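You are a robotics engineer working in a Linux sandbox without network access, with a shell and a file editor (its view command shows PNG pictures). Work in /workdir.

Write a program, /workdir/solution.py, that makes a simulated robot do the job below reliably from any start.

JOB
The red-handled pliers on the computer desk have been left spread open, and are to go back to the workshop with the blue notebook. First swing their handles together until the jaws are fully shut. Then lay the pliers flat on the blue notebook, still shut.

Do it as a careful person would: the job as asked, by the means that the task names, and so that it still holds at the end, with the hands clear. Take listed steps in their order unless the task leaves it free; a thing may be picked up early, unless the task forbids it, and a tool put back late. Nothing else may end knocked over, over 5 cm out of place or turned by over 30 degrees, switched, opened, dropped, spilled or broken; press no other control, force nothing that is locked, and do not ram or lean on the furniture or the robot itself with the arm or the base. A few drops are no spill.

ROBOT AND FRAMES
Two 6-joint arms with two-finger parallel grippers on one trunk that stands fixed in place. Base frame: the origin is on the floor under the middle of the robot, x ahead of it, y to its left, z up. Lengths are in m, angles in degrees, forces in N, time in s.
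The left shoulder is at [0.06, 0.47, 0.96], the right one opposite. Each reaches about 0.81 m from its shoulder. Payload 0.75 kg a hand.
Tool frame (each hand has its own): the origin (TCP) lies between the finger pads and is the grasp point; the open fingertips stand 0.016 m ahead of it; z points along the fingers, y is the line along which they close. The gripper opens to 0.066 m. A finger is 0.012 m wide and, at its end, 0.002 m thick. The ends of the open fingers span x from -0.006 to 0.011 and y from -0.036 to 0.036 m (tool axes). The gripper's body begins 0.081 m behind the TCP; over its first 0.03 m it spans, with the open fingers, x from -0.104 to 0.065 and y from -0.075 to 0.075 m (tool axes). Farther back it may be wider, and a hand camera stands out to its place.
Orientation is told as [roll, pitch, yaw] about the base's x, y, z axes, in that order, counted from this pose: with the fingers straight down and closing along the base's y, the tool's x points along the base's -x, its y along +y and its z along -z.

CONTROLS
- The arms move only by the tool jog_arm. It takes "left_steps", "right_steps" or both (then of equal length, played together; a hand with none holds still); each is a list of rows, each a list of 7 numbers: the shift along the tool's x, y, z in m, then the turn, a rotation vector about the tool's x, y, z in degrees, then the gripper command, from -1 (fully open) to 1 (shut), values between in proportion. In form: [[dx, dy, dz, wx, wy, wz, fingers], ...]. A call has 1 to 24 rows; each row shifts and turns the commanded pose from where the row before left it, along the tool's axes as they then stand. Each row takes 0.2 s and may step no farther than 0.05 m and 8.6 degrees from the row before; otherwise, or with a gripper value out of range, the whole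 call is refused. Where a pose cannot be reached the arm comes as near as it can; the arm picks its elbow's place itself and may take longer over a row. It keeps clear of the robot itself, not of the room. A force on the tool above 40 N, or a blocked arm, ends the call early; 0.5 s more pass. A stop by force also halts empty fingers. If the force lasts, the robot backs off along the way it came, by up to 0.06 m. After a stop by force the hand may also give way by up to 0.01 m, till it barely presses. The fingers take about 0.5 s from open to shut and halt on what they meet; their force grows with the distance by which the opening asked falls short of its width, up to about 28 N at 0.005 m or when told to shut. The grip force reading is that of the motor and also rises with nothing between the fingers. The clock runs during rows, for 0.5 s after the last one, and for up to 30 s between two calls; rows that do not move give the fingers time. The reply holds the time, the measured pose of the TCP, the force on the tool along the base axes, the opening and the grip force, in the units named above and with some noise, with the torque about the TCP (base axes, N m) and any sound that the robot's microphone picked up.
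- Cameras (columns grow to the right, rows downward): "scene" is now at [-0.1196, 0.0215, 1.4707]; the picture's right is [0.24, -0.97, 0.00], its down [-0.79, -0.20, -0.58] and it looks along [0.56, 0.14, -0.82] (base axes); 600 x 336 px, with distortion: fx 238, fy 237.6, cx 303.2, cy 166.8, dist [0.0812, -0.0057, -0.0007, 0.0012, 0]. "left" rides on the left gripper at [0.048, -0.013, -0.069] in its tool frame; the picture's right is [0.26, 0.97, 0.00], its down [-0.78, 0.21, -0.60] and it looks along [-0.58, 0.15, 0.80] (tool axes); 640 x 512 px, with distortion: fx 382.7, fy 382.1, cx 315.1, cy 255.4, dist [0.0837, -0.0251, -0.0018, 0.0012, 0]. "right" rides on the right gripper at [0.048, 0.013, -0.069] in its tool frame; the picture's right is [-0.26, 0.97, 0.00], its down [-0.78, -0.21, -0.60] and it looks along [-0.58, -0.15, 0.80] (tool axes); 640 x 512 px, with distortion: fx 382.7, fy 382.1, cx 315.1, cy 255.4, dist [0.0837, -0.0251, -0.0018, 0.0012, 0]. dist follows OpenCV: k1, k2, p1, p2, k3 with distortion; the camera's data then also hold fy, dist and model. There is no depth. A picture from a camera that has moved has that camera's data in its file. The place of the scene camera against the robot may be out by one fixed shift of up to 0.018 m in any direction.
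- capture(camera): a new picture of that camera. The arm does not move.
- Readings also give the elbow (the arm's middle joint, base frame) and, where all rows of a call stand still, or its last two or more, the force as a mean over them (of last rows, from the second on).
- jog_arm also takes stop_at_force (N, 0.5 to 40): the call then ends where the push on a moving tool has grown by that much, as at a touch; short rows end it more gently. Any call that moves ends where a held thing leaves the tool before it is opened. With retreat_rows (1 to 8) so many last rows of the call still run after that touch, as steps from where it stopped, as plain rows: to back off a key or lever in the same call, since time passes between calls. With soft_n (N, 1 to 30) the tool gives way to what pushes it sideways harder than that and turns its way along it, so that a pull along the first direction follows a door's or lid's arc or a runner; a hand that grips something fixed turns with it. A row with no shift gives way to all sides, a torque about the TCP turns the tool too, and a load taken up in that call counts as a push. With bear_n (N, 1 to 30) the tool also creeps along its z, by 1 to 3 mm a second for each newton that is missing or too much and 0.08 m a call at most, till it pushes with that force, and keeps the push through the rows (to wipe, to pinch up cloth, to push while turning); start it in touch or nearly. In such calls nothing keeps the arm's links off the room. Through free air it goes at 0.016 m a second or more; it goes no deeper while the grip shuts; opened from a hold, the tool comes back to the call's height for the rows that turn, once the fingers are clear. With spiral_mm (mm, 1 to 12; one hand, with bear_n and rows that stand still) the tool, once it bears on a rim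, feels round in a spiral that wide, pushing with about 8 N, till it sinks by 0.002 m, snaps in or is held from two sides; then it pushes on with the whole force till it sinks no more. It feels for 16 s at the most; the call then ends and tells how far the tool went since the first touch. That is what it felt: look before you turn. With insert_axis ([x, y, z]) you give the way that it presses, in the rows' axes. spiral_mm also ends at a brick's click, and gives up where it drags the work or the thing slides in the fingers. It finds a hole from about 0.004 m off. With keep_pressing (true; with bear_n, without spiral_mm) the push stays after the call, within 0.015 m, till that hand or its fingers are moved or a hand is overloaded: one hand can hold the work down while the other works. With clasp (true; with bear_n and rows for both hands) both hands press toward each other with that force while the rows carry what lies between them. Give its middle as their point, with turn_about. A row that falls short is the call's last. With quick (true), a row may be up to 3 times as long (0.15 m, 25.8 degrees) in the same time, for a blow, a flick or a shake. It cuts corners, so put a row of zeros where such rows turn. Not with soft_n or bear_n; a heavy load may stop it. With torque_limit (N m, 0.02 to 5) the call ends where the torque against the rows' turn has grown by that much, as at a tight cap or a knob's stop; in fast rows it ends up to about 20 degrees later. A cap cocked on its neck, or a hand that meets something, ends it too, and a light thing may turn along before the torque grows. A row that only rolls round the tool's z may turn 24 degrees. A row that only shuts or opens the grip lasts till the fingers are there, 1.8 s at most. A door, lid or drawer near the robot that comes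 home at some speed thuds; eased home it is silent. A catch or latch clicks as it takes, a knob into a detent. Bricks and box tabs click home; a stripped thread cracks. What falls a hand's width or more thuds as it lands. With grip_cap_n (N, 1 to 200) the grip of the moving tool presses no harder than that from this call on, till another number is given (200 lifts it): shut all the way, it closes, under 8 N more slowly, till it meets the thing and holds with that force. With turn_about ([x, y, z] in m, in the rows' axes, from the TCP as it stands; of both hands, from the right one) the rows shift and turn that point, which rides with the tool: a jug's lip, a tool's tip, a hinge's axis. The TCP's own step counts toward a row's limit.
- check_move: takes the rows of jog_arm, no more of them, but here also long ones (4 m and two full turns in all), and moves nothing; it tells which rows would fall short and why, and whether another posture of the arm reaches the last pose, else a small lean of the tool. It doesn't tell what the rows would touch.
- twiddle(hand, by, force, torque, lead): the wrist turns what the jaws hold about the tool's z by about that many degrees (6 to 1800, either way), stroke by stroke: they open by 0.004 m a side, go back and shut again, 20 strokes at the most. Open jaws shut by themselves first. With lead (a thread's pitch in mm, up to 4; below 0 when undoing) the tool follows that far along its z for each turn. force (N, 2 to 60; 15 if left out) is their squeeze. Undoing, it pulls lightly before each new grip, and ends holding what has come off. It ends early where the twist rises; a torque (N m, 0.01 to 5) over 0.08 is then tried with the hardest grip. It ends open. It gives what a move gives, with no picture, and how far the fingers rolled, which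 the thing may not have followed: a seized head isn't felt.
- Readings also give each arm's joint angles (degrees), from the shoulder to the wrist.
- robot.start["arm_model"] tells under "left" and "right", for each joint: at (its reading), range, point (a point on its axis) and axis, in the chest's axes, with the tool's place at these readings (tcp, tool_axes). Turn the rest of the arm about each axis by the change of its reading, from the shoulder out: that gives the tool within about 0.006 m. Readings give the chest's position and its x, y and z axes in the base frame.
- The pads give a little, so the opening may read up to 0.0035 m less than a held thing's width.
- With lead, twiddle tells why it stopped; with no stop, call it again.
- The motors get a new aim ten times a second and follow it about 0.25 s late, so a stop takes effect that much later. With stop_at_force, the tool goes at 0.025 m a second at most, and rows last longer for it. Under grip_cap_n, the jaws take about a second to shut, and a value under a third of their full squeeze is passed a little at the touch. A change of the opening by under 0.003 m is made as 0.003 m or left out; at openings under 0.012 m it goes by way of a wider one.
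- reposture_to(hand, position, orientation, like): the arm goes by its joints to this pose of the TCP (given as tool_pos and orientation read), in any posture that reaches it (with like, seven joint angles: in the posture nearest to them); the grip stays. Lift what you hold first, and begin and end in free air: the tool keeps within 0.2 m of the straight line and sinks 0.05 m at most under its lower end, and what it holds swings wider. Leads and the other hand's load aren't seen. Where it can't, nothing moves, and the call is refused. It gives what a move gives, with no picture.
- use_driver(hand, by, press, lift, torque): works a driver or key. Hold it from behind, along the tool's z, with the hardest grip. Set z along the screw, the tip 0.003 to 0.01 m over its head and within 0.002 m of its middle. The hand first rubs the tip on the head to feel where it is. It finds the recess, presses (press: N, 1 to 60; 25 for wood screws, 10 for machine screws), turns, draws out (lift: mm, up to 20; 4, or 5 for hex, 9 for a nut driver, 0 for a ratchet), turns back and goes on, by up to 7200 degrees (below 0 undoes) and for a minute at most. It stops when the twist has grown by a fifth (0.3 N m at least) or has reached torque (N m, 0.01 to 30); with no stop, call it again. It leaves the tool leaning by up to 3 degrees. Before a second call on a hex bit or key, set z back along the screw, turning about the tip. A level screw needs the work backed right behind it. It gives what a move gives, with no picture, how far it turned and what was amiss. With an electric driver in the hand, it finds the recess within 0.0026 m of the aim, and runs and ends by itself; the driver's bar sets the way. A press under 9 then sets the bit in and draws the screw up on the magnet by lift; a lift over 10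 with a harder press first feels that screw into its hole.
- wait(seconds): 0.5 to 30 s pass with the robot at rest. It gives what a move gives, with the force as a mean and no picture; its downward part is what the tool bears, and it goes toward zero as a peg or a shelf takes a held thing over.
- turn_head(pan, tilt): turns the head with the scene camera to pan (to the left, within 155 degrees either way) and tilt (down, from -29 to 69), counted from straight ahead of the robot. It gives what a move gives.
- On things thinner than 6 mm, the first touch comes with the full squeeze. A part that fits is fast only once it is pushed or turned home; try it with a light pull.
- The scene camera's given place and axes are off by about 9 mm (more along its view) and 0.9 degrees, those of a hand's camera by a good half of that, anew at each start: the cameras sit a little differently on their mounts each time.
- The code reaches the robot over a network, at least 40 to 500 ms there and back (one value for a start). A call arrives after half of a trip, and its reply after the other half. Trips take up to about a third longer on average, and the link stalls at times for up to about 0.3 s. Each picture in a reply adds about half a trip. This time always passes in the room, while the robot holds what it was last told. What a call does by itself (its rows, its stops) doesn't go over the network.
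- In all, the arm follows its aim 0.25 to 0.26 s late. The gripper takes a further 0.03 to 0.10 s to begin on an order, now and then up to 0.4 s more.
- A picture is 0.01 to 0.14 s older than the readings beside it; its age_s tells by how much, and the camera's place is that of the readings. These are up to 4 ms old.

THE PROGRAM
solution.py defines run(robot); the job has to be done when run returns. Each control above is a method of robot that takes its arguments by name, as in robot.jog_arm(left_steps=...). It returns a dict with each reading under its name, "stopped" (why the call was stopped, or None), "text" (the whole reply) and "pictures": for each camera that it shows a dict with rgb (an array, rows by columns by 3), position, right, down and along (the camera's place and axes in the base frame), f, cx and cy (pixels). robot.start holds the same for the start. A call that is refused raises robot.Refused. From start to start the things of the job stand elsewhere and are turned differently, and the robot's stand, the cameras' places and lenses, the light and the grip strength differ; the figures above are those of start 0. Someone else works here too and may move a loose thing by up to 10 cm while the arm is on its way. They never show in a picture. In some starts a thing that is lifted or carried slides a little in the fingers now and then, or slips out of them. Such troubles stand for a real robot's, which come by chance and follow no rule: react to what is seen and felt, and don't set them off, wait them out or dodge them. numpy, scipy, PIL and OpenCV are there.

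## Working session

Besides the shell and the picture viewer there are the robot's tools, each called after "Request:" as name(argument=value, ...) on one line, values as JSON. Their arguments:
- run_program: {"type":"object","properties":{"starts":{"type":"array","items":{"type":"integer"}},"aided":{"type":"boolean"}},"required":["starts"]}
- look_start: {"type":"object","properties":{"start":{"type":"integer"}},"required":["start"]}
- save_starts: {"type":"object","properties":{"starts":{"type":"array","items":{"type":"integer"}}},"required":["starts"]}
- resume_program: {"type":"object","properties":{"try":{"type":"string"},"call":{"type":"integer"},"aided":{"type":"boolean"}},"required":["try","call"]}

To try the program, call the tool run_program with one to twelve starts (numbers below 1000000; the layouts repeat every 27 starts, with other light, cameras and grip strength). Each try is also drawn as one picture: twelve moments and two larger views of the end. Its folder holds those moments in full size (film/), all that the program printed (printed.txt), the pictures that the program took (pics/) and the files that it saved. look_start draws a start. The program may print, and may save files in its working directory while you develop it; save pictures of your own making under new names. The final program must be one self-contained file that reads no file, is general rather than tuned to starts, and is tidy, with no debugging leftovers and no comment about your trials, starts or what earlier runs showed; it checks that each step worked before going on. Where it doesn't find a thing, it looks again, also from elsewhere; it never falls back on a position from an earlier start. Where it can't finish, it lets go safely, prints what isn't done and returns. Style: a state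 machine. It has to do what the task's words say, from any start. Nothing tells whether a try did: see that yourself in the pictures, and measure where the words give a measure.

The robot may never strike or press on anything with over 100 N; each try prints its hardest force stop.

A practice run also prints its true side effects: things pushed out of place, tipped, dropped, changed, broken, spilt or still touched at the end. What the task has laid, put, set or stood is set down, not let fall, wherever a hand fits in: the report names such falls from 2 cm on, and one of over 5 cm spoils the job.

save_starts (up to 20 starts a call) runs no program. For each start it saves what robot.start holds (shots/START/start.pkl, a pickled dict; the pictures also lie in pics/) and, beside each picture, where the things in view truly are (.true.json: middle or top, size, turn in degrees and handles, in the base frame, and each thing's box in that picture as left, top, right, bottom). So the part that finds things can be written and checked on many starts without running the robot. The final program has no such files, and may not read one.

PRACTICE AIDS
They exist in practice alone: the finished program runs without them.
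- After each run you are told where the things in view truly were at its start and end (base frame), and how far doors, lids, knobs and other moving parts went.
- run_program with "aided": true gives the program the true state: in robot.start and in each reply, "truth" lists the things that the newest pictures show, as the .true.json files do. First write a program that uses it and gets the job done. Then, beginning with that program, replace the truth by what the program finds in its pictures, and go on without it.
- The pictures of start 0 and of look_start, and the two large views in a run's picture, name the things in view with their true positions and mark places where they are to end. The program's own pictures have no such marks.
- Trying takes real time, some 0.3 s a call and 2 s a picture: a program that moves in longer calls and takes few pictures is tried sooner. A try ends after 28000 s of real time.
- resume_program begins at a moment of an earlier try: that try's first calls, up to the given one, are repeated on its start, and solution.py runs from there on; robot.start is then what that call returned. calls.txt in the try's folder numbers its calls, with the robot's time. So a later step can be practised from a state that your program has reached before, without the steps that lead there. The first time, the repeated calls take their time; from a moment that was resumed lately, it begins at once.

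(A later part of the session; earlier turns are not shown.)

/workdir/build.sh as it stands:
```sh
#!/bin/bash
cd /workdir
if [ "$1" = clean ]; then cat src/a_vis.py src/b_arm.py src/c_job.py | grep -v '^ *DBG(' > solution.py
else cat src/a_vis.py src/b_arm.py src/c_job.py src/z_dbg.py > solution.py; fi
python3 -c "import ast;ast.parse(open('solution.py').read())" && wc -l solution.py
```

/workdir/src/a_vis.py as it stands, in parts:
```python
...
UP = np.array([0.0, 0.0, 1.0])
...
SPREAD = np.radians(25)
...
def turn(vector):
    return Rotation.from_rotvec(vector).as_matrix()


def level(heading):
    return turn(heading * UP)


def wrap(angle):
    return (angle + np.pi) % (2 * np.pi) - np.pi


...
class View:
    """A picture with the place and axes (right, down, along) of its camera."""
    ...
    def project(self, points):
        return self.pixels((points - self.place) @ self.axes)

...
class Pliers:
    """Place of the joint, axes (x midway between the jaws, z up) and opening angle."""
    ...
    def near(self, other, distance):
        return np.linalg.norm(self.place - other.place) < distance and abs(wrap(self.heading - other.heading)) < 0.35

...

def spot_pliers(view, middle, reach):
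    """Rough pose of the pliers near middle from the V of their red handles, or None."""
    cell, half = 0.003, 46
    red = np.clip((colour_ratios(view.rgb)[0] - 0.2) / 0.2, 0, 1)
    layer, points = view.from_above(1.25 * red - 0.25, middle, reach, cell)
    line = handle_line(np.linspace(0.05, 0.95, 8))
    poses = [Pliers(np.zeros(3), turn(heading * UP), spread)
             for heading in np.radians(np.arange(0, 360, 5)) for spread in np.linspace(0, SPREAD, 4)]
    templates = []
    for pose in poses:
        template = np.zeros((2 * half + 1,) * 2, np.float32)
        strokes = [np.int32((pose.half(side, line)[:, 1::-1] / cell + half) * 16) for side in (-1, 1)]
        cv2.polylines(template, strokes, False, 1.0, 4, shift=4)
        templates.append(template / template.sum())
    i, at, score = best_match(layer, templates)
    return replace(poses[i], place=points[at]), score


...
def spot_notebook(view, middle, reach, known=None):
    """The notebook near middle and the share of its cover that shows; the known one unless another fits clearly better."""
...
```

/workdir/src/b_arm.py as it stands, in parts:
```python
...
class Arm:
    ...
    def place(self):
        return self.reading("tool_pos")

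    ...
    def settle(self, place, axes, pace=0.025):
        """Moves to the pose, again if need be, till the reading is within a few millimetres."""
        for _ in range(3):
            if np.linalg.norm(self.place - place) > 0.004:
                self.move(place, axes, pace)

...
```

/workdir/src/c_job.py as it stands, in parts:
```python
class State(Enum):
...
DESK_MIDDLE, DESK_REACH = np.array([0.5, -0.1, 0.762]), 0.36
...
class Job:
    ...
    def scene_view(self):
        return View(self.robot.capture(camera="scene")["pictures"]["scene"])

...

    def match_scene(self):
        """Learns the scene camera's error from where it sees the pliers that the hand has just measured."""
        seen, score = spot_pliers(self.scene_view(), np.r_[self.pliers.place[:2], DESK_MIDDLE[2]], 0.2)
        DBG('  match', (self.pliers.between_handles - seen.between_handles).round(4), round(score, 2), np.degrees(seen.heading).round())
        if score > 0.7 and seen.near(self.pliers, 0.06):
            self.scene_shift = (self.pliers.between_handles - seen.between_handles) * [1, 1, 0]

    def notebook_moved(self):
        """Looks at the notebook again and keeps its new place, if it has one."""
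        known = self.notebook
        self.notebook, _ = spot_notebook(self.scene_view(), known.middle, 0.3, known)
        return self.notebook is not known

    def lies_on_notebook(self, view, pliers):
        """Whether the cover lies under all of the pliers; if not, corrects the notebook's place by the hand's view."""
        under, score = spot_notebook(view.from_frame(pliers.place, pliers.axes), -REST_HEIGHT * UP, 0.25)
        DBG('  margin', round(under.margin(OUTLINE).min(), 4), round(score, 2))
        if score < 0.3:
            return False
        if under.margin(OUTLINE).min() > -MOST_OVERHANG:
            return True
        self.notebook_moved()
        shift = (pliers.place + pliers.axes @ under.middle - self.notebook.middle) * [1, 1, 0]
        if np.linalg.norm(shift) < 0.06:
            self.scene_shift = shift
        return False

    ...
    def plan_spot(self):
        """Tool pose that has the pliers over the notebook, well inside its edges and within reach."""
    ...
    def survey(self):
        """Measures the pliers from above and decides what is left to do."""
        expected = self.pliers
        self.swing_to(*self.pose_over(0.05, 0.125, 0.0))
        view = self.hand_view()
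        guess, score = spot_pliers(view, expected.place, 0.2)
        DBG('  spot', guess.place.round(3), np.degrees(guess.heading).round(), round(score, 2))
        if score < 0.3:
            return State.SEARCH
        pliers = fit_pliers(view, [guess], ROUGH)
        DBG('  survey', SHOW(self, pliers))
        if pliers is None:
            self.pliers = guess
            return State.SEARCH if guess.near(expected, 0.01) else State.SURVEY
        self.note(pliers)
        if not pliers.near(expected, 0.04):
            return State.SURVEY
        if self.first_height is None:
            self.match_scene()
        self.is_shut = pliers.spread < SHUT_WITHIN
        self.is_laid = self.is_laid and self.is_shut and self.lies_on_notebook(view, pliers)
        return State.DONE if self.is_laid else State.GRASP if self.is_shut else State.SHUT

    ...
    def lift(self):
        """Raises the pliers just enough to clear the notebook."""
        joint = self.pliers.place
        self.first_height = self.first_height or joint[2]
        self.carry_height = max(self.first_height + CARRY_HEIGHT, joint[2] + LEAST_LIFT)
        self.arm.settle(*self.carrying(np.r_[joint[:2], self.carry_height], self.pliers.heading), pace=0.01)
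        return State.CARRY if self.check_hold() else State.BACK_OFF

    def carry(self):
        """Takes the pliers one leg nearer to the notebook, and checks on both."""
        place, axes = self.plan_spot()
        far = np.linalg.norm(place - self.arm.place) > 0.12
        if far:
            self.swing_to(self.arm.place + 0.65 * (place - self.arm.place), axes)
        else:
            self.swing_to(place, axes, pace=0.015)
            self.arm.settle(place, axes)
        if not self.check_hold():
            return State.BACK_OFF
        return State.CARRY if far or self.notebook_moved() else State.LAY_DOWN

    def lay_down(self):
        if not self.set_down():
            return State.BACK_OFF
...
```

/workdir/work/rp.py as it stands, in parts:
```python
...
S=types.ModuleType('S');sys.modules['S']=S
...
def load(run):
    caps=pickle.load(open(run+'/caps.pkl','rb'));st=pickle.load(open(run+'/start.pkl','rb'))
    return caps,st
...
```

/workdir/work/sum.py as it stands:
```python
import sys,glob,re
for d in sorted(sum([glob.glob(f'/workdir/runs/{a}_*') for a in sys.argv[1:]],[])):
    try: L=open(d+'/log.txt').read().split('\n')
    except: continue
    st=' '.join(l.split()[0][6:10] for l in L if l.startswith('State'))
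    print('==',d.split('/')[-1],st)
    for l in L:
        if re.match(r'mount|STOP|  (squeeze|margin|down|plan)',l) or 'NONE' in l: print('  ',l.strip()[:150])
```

```bash
cd /workdir && python3 work/sum.py 012 | grep -v mount; grep -v '^   ' runs/012_start13/log.txt | cut -c1-200 | tail -42
```

```text
== 012_start13 PREP SEAR SURV SHUT SURV GRAS LIFT CARR CARR LAY_ SURV GRAS LIFT CARR LAY_ SURV
   squeeze -0.0176 0.0326 5.3 | T [0.362, -0.085, 0.763] [0.01, -0.01, 1.0] -0.0 103.0
   plan [ 0.562 -0.149  0.795] 267.0 0.018 0.044
   plan [ 0.562 -0.149  0.795] 267.0 0.018 0.038
   down 0.024 | T [0.567, -0.151, 0.773] [0.06, -0.07, 1.0] -0.0 -97.0
   margin -0.0101 0.62
   plan [ 0.556 -0.167  0.795] 270.0 0.018 0.04
   down 0.0294 | T [0.562, -0.171, 0.772] [0.06, -0.05, 1.0] -0.0 -94.0
   margin 0.0044 0.61
== 012_start14 PREP SEAR SURV SHUT BACK SURV GRAS LIFT CARR CARR LAY_ SURV
   STOPPED stopped in row 16 (right hand): the held thing left the tool; the commanded pose is now the measured one
   plan [ 0.558 -0.214  0.795] 270.0 0.018 0.074
   plan [ 0.558 -0.214  0.795] 270.0 0.018 0.068
   down 0.0167 | T [0.558, -0.209, 0.772] [0.02, -0.02, 1.0] -0.0 -84.0
   margin 0.0064 0.65
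== 012_start15 PREP SEAR SURV SHUT BACK SURV GRAS LIFT BACK SURV GRAS LIFT CARR CARR LAY_ SURV
   STOPPED stopped in row 16 (right hand): the held thing left the tool; the commanded pose is now the measured one
   STOPPED stopped in row 6 (right hand): the held thing left the tool; the commanded pose is now the measured one
   plan [ 0.547 -0.16   0.797] 267.0 0.018 0.058
   plan [ 0.547 -0.16   0.797] 267.0 0.018 0.06
   down 0.0171 | T [0.548, -0.155, 0.771] [0.02, -0.04, 1.0] -0.0 -89.0
   margin 0.0065 0.65
== 012_start16 PREP SEAR SURV SHUT BACK SURV GRAS LIFT CARR CARR LAY_ SURV
   STOPPED stopped in row 15 (right hand): the held thing left the tool; the commanded pose is now the measured one
   plan [ 0.566 -0.156  0.796] 271.0 0.017 0.037
   plan [ 0.566 -0.156  0.796] 271.0 0.017 0.037
   down 0.0241 | T [0.569, -0.152, 0.772] [0.02, -0.02, 1.0] 0.3 -92.0
   margin -0.0002 0.63
== 012_start17 PREP SEAR SURV SHUT SURV GRAS LIFT CARR CARR LAY_ SURV
   squeeze -0.0174 0.032 2.5 | T [0.363, -0.082, 0.763] [0.01, -0.02, 1.0] -0.0 103.0
   plan [ 0.549 -0.156  0.798] 267.0 0.018 0.056
   plan [ 0.549 -0.156  0.798] 267.0 0.018 0.058
   down 0.0196 | T [0.552, -0.15, 0.771] [0.02, -0.05, 1.0] -0.0 -91.0
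   margin 0.0038 0.66
== 012_start18 PREP SEAR SURV SHUT BACK SURV GRAS LIFT CARR CARR LAY_ SURV
   STOPPED stopped in row 16 (right hand): the held thing left the tool; the commanded pose is now the measured one
   plan [ 0.563 -0.164  0.795] 270.0 0.018 0.042
   plan [ 0.563 -0.164  0.795] 270.0 0.018 0.041
   down 0.013 | T [0.564, -0.157, 0.775] [0.04, 0.01, 1.0] 0.0 -88.0
   margin 0.012 0.64
== 012_start19 PREP SEAR SURV SHUT BACK SURV GRAS LIFT BACK SURV GRAS LIFT CARR CARR LAY_ SURV
   STOPPED stopped in row 16 (right hand): the held thing left the tool; the commanded pose is now the measured one
   STOPPED stopped in row 7 (right hand): the held thing left the tool; the commanded pose is now the measured one
   plan [ 0.56  -0.152  0.793] 267.0 0.018 0.056
   plan [ 0.56  -0.152  0.793] 267.0 0.018 0.051
   down 0.0213 | T [0.564, -0.153, 0.772] [0.02, -0.04, 1.0] -0.0 -94.0
   margin 0.003 0.61
  spot [ 0.368 -0.084  0.762] 110.0 0.99
  survey [ 0.3674 -0.0819  0.7623] h109.5 z[-0.001  0.038] s0.1 tool[-56.8  11.8 134.4] lean[-2.6  1.8 -0. ] | T [0.362, -0.085, 0.763] [0.01, -0.01, 1.0] -0.0 103.0
  match [ 0.0079  0.0255 -0.0015] 0.98 105.0
State.GRASP 35.8
  track [ 0.3633 -0.0783  0.7614] h110.0 z[ 0.012 -0.004] s0.2 tool[-22.   -4.9  60.5] lean[-0.4  1.8  0. ] | T [0.362, -0.085, 0.763] [0.01, -0.01, 1.0] -0.0 103.0
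  track [ 0.3601 -0.077   0.7628] h110.4 z[ 0.007 -0.007] s-0.4 tool[ 3.2 -2.  30.7] lean[-0.6  1.2  0. ] | T [0.362, -0.085, 0.763] [0.01, -0.01, 1.0] -0.0 103.0
  hold 0.0218 29.6 [ 0.3605 -0.0774  0.7631] h108.8 z[ 0.005 -0.02 ] s0.1 tool[ 1.7 -0.5 11.9] lean[-1.   0.8  0. ] | T [0.362, -0.085, 0.763] [0.01, -0.01, 1.0] -0.0 101.0
State.LIFT 47.7
  hold 0.0218 29.1 [ 0.3596 -0.0772  0.7918] h109.1 z[-0.001  0.03 ] s0.1 tool[ 1.9 -0.6 11.6] lean[-1.   0.8  0. ] | T [0.361, -0.086, 0.792] [0.0, 0.04, 1.0] -0.0 101.0
State.CARRY 50.5
  plan [ 0.562 -0.149  0.795] 267.0 0.018 0.044
  hold 0.0218 29.8 [ 0.4894 -0.1226  0.7943] h-94.3 z[-0.003 -0.062] s-0.0 tool[ 2.4  0.7 11.4] lean[-1.   0.8  0. ] | T [0.493, -0.126, 0.796] [0.06, -0.11, 0.99] -0.0 -99.0
State.CARRY 58.6
  plan [ 0.562 -0.149  0.795] 267.0 0.018 0.038
  hold 0.0218 30.0 [ 0.5627 -0.1493  0.7946] h-92.8 z[-0.005 -0.043] s-0.0 tool[ 2.4  0.6 11.4] lean[-1.   0.8  0. ] | T [0.565, -0.153, 0.797] [0.06, -0.08, 0.99] -0.0 -97.0
  notebook [ 0.56  -0.139  0.762] 90.0 0.613 (array([ 0.56 , -0.139,  0.762]), 0.613)
State.LAY_DOWN 61.7
  down 0.024 | T [0.567, -0.151, 0.773] [0.06, -0.07, 1.0] -0.0 -97.0
State.SURVEY 78.8
  spot [ 0.57  -0.151  0.771] -90.0 0.96
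  survey [ 0.5672 -0.1489  0.7641] h-92.0 z[0.016 0.011] s0.3 tool[-44.3  -3.1 145.7] lean[-1.   0.8  0. ] | T [0.567, -0.15, 0.772] [0.0, 0.0, 1.0] 0.0 -97.0
  notebook [-0.018 -0.012 -0.009] 10.0 0.622 None
  margin -0.0101 0.62
  notebook [ 0.557 -0.139  0.762] 90.0 0.608 (array([ 0.56 , -0.139,  0.762]), 0.608)
State.GRASP 81.0
  track [ 0.5634 -0.1457  0.7645] h-92.0 z[-0.019  0.033] s0.2 tool[-22.8   3.4  63.4] lean[-1.   0.8  0. ] | T [0.567, -0.15, 0.772] [0.0, 0.0, 1.0] 0.0 -97.0
  track [ 0.5645 -0.1442  0.7675] h-92.0 z[-0.035  0.041] s-0.0 tool[-0.8 -1.4 30. ] lean[-1.   0.8  0. ] | T [0.567, -0.15, 0.772] [0.0, 0.0, 1.0] 0.0 -97.0
  track [ 0.5648 -0.1445  0.7673] h-92.1 z[-0.036  0.043] s-0.1 tool[ 1.  -1.6 32.1] lean[-1.   0.8  0. ] | T [0.567, -0.15, 0.772] [0.0, 0.0, 1.0] 0.0 -97.0
  hold 0.0218 30.1 [ 0.5648 -0.1433  0.7681] h-94.5 z[-0.044  0.015] s0.0 tool[ 0.1  0.2 12.4] lean[-1.   0.8  0. ] | T [0.567, -0.149, 0.772] [0.02, -0.01, 1.0] -0.0 -99.0
State.LIFT 95.2
  hold 0.0218 29.6 [ 0.5643 -0.1433  0.7946] h-94.7 z[-0.008 -0.047] s0.1 tool[ 0.2 -0.  12.2] lean[-1.   0.8  0. ] | T [0.566, -0.149, 0.799] [0.07, -0.07, 1.0] -0.0 -99.0
State.CARRY 100.0
  plan [ 0.556 -0.167  0.795] 270.0 0.018 0.04
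  hold 0.0218 29.5 [ 0.556  -0.1671  0.7969] h-90.0 z[-0.007 -0.038] s0.1 tool[ 0.4  0.2 11.9] lean[-1.   0.8  0. ] | T [0.559, -0.172, 0.801] [0.07, -0.06, 1.0] -0.0 -94.0
  notebook [ 0.56  -0.139  0.762] 90.0 0.623 (array([ 0.56 , -0.139,  0.762]), 0.623)
State.LAY_DOWN 103.9
  down 0.0294 | T [0.562, -0.171, 0.772] [0.06, -0.05, 1.0] -0.0 -94.0
State.SURVEY 125.2
  spot [ 0.569 -0.171  0.768] -85.0 0.97
  survey [ 0.5638 -0.1694  0.7649] h-88.0 z[0.024 0.013] s0.2 tool[-41.5  -3.1 139.6] lean[-1.   0.8  0. ] | T [0.564, -0.17, 0.772] [0.0, 0.0, 1.0] -0.0 -93.0
  notebook [-0.039 -0.006 -0.009] 6.0 0.609 None
  margin 0.0044 0.61
```

```bash
cd /workdir && python3 - <<'E'
p='src/a_vis.py';s=open(p).read()
s=s.replace('''def spot_pliers(view, middle, reach):
    """Rough pose of the pliers near middle from the V of their red handles, or None."""
''','''def spot_pliers(view, middle, reach, headings=np.radians(range(0, 360, 5)), spreads=np.linspace(0, SPREAD, 4)):
    """The likeliest pose of the pliers near middle, from the V of their red handles, and how well it fits (up to 1)."""
''')
s=s.replace('''    poses = [Pliers(np.zeros(3), turn(heading * UP), spread)
             for heading in np.radians(np.arange(0, 360, 5)) for spread in np.linspace(0, SPREAD, 4)]
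''','''    poses = [Pliers(np.zeros(3), level(heading), spread) for heading in headings for spread in spreads]
''')
open(p,'w').write(s)
E
cd work; cat > t8.py <<'E'
from rp import *
import glob,json
E=[]
for run in sorted(glob.glob('../runs/01[12]_*')):
    caps,st=load(run)
    sc=[c for c in caps if 'scene' in c['pictures']]
    out=[]
    nb=None
    for c in sc[:3]:
        T={t['name']:t for t in c['truth']}
        v=S.View(c['pictures']['scene'])
        if nb is None:
            n,s2=S.spot_notebook(v,S.DESK_MIDDLE,S.DESK_REACH)
            nb=n.middle[:2]-T['notebook']['centre'][:2];continue
        if "pliers' moving handle" in T:
            H=T["pliers' moving handle"];h=np.radians(T['pliers']['yaw']+H['now']/2)
            p,s=S.spot_pliers(v,np.r_[H['pivot'][:2],0.762],0.2,h+np.radians(np.arange(-12,12.1,1)),[np.radians(H['now'])])
            tp=S.Pliers(np.array(H['pivot']),S.level(h),0)
            e=(p.between_handles-tp.between_handles)[:2]
            out.append('s%.2f h %.1f d %s'%(s,np.degrees(S.wrap(p.heading-h)),((nb-e)*1000).round()))
    print(run[8:],*out,sep=' | ')
E
python3 t8.py
```

```text
011_start1 | s0.99 h 3.0 d [-2.  3.] | s0.98 h 6.0 d [0. 2.]
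011_start10 | s0.97 h 1.0 d [-3.  1.] | s0.98 h 8.0 d [1. 1.]
011_start12 | s0.99 h -1.0 d [2. 0.] | s0.99 h 5.0 d [4. 4.]
011_start3 | s0.99 h 2.0 d [-4. -2.] | s1.00 h 8.0 d [ 1. -0.]
011_start9 | s0.98 h 1.0 d [6. 3.] | s0.99 h 4.0 d [6. 5.]
012_start13 | s0.97 h 1.0 d [3. 1.] | s0.98 h 5.0 d [4. 2.]
012_start14 | s0.98 h 7.0 d [11.  4.] | s0.99 h 9.0 d [12.  6.]
012_start15 | s0.98 h 1.0 d [3. 4.] | s0.99 h 8.0 d [7. 4.]
012_start16 | s0.99 h 1.0 d [-0.  4.] | s0.99 h 4.0 d [3. 6.]
012_start17 | s0.94 h 7.0 d [-1.  5.] | s0.96 h 5.0 d [1. 5.]
012_start18 | s0.96 h 2.0 d [5. 3.] | s0.98 h 7.0 d [8. 5.]
012_start19 | s0.97 h 1.0 d [6. 1.] | s0.98 h 2.0 d [8. 0.]
```

```bash
cd /workdir/work; cat > t8.py <<'E'
from rp import *
import glob,json
E=[];ims=[]
for run in sorted(glob.glob('../runs/01[012]_*')):
    caps,st=load(run)
    sc=[c for c in caps if 'scene' in c['pictures']]
    out=[]
    nb=None
    for c in sc:
        T={t['name']:t for t in c['truth']}
        v=S.View(c['pictures']['scene'])
        if nb is None:
            n,s2=S.spot_notebook(v,S.DESK_MIDDLE,S.DESK_REACH)
            nb=n.middle[:2]-T['notebook']['centre'][:2];continue
        if not 0.015<c['read']['right_opening']<0.025: continue
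        if "pliers' moving handle" in T and 'pliers' in T:
            H=T["pliers' moving handle"];h=np.radians(T['pliers']['yaw']+H['now']/2)
            if H['pivot'][0]<0.45: continue
            tp=S.Pliers(np.array(H['pivot']),S.level(h),0)
            p,s=S.spot_pliers(v,np.array(H['pivot'])+[0,0,.002],0.2,h+np.radians(np.arange(-10,10.1,2.5)),[0])
            e=(p.between_handles-tp.between_handles)[:2]
            out.append('H%.0f s%.2f h %.1f d %s'%(np.degrees(h),s,np.degrees(S.wrap(p.heading-h)),((nb-e)*1000).round()))
            u,w=v.project(tp.between_handles).astype(int);ims.append(cv2.resize(c['pictures']['scene']['rgb'][max(w-40,0):w+40,u-50:u+50,::-1],(250,200),interpolation=cv2.INTER_CUBIC))
        else: out.append('unseen')
    print(run[8:],*out,sep=' | ')
ims+=[ims[0]*0]*(-len(ims)%6)
cv2.imwrite('a.png',np.vstack([np.hstack(ims[i:i+6]) for i in range(0,len(ims),6)]))
E
python3 t8.py
```

```text
010_start1 | H179 s0.00 h 10.0 d [-190. -154.]
010_start10 | H-87 s0.97 h 5.0 d [ 7. -1.]
010_start11 | H-101 s0.98 h 0.0 d [ 5. -2.]
010_start2 | H175 s0.00 h -5.0 d [-168. -191.]
010_start3 | H-165 s0.33 h -2.5 d [ 3. -7.]
010_start4 | H-180 s0.00 h -7.5 d [-166.  206.]
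010_start6 | H-94 s0.96 h -2.5 d [-2.  0.]
010_start7 | H-90 s0.99 h 0.0 d [1. 1.]
010_start8 | H-101 s0.98 h -5.0 d [-1.  2.]
010_start9 | H-89 s0.95 h -5.0 d [1. 9.]
011_start1 | H179 s0.00 h 5.0 d [-191. -101.]
011_start10 | H-86 s0.99 h 0.0 d [4. 1.]
011_start12 | H-90 s0.99 h -7.5 d [-2.  7.]
011_start3 | H-165 s0.29 h -2.5 d [-3. -7.]
011_start9 | H-89 s0.99 h -5.0 d [1. 3.]
012_start13 | H-97 s0.95 h -2.5 d [ 1. -2.] | H-94 s0.95 h -2.5 d [ 4. -2.]
012_start14 | H-85 s1.00 h 0.0 d [7. 0.]
012_start15 | H-89 s1.00 h 0.0 d [ 1. -2.]
012_start16 | H-91 s0.94 h 5.0 d [10. -2.]
012_start17 | H-91 s0.98 h -2.5 d [-2.  1.]
012_start18 | H-87 s0.96 h 0.0 d [ 7. -2.]
012_start19 | H-94 s0.99 h -2.5 d [1. 1.]
```

View /workdir/work/a.png

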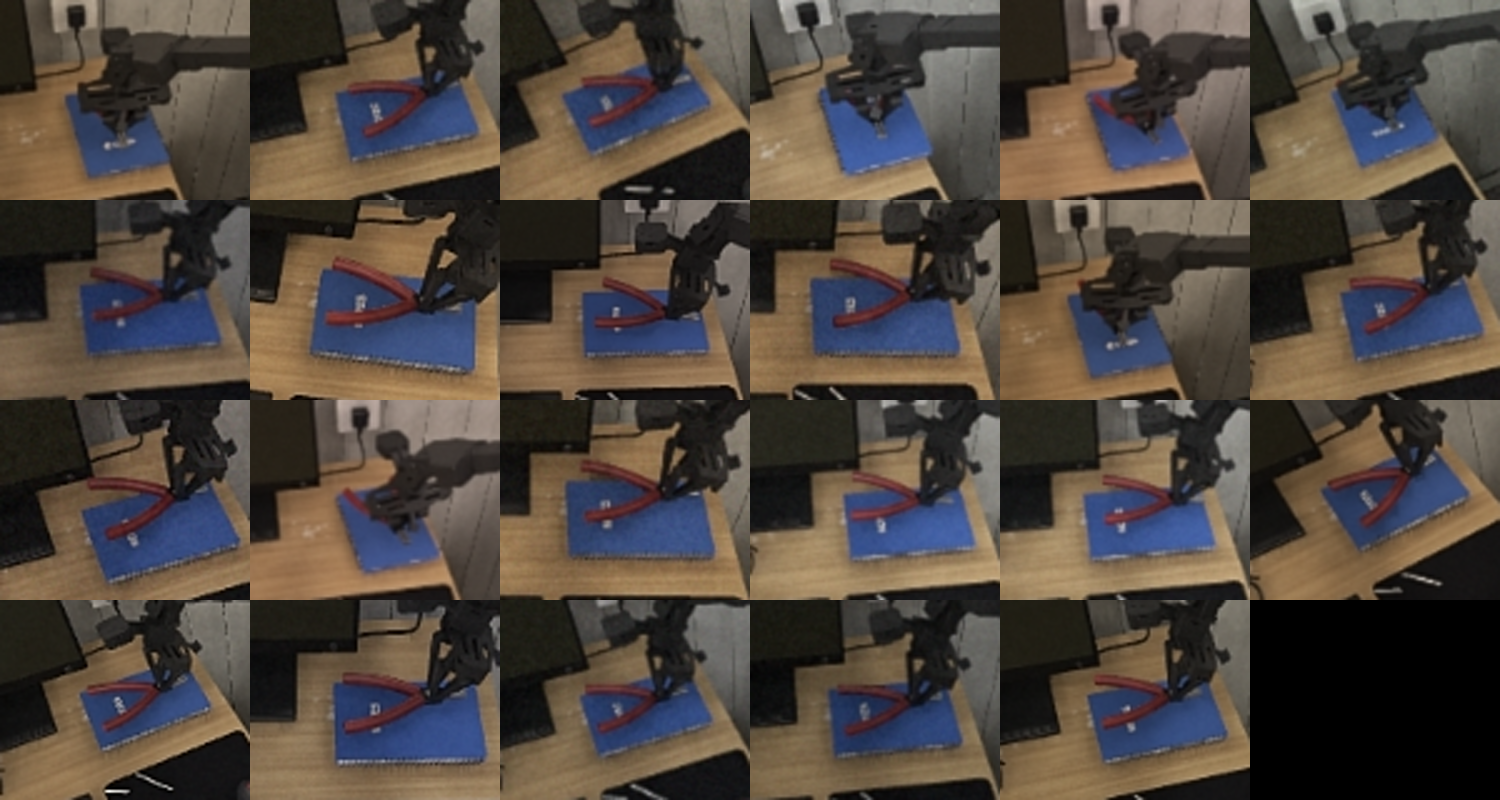

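```bash
cd /workdir && python3 - <<'E'
p='src/a_vis.py';s=open(p).read()
s=s.replace('''def spot_pliers(view, middle, reach, headings=np.radians(range(0, 360, 5)), spreads=np.linspace(0, SPREAD, 4)):
''','''def spot_pliers(view, middle, reach):
''')
s=s.replace('''    poses = [Pliers(np.zeros(3), level(heading), spread) for heading in headings for spread in spreads]
''','''    poses = [Pliers(np.zeros(3), level(heading), spread)
             for heading in np.radians(np.arange(0, 360, 5)) for spread in np.linspace(0, SPREAD, 4)]
''')
open(p,'w').write(s)
p='src/c_job.py';s=open(p).read()
s=s.replace('''    def match_scene(self):
        """Learns the scene camera's error from where it sees the pliers that the hand has just measured."""
        seen, score = spot_pliers(self.scene_view(), np.r_[self.pliers.place[:2], DESK_MIDDLE[2]], 0.2)
''','''    def match_scene(self, view):
        """Learns the scene camera's error from where it sees the pliers that the hand has just measured."""
        seen, score = spot_pliers(view, self.pliers.between_handles, 0.2)
''')
s=s.replace("if score > 0.7 and seen.near(self.pliers, 0.06):","if score > 0.8 and seen.near(self.pliers, 0.06):")
s=s.replace('''    def notebook_moved(self):
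        """Looks at the notebook again and keeps its new place, if it has one."""
        known = self.notebook
        self.notebook, _ = spot_notebook(self.scene_view(), known.middle, 0.3, known)
''','''    def notebook_moved(self, view):
        """Looks at the notebook again and keeps its new place, if it has one."""
        known = self.notebook
        self.notebook, _ = spot_notebook(view, known.middle, 0.3, known)
''')
s=s.replace("        self.notebook_moved()\n","        self.notebook_moved(self.scene_view())\n")
s=s.replace("            self.match_scene()\n","            self.match_scene(self.scene_view())\n")
s=s.replace('''        return State.CARRY if far or self.notebook_moved() else State.LAY_DOWN

    def lay_down(self):
''','''        if far:
            return State.CARRY
        view = self.scene_view()
        self.match_scene(view)
        return State.CARRY if self.notebook_moved(view) else State.LAY_DOWN

    def lay_down(self):
        """Lowers the pliers till the notebook bears them, and only then lets go."""
        self.arm.settle(*self.plan_spot(), pace=0.01)
''')
open(p,'w').write(s)
E
./build.sh
```

```text
965 solution.py
```

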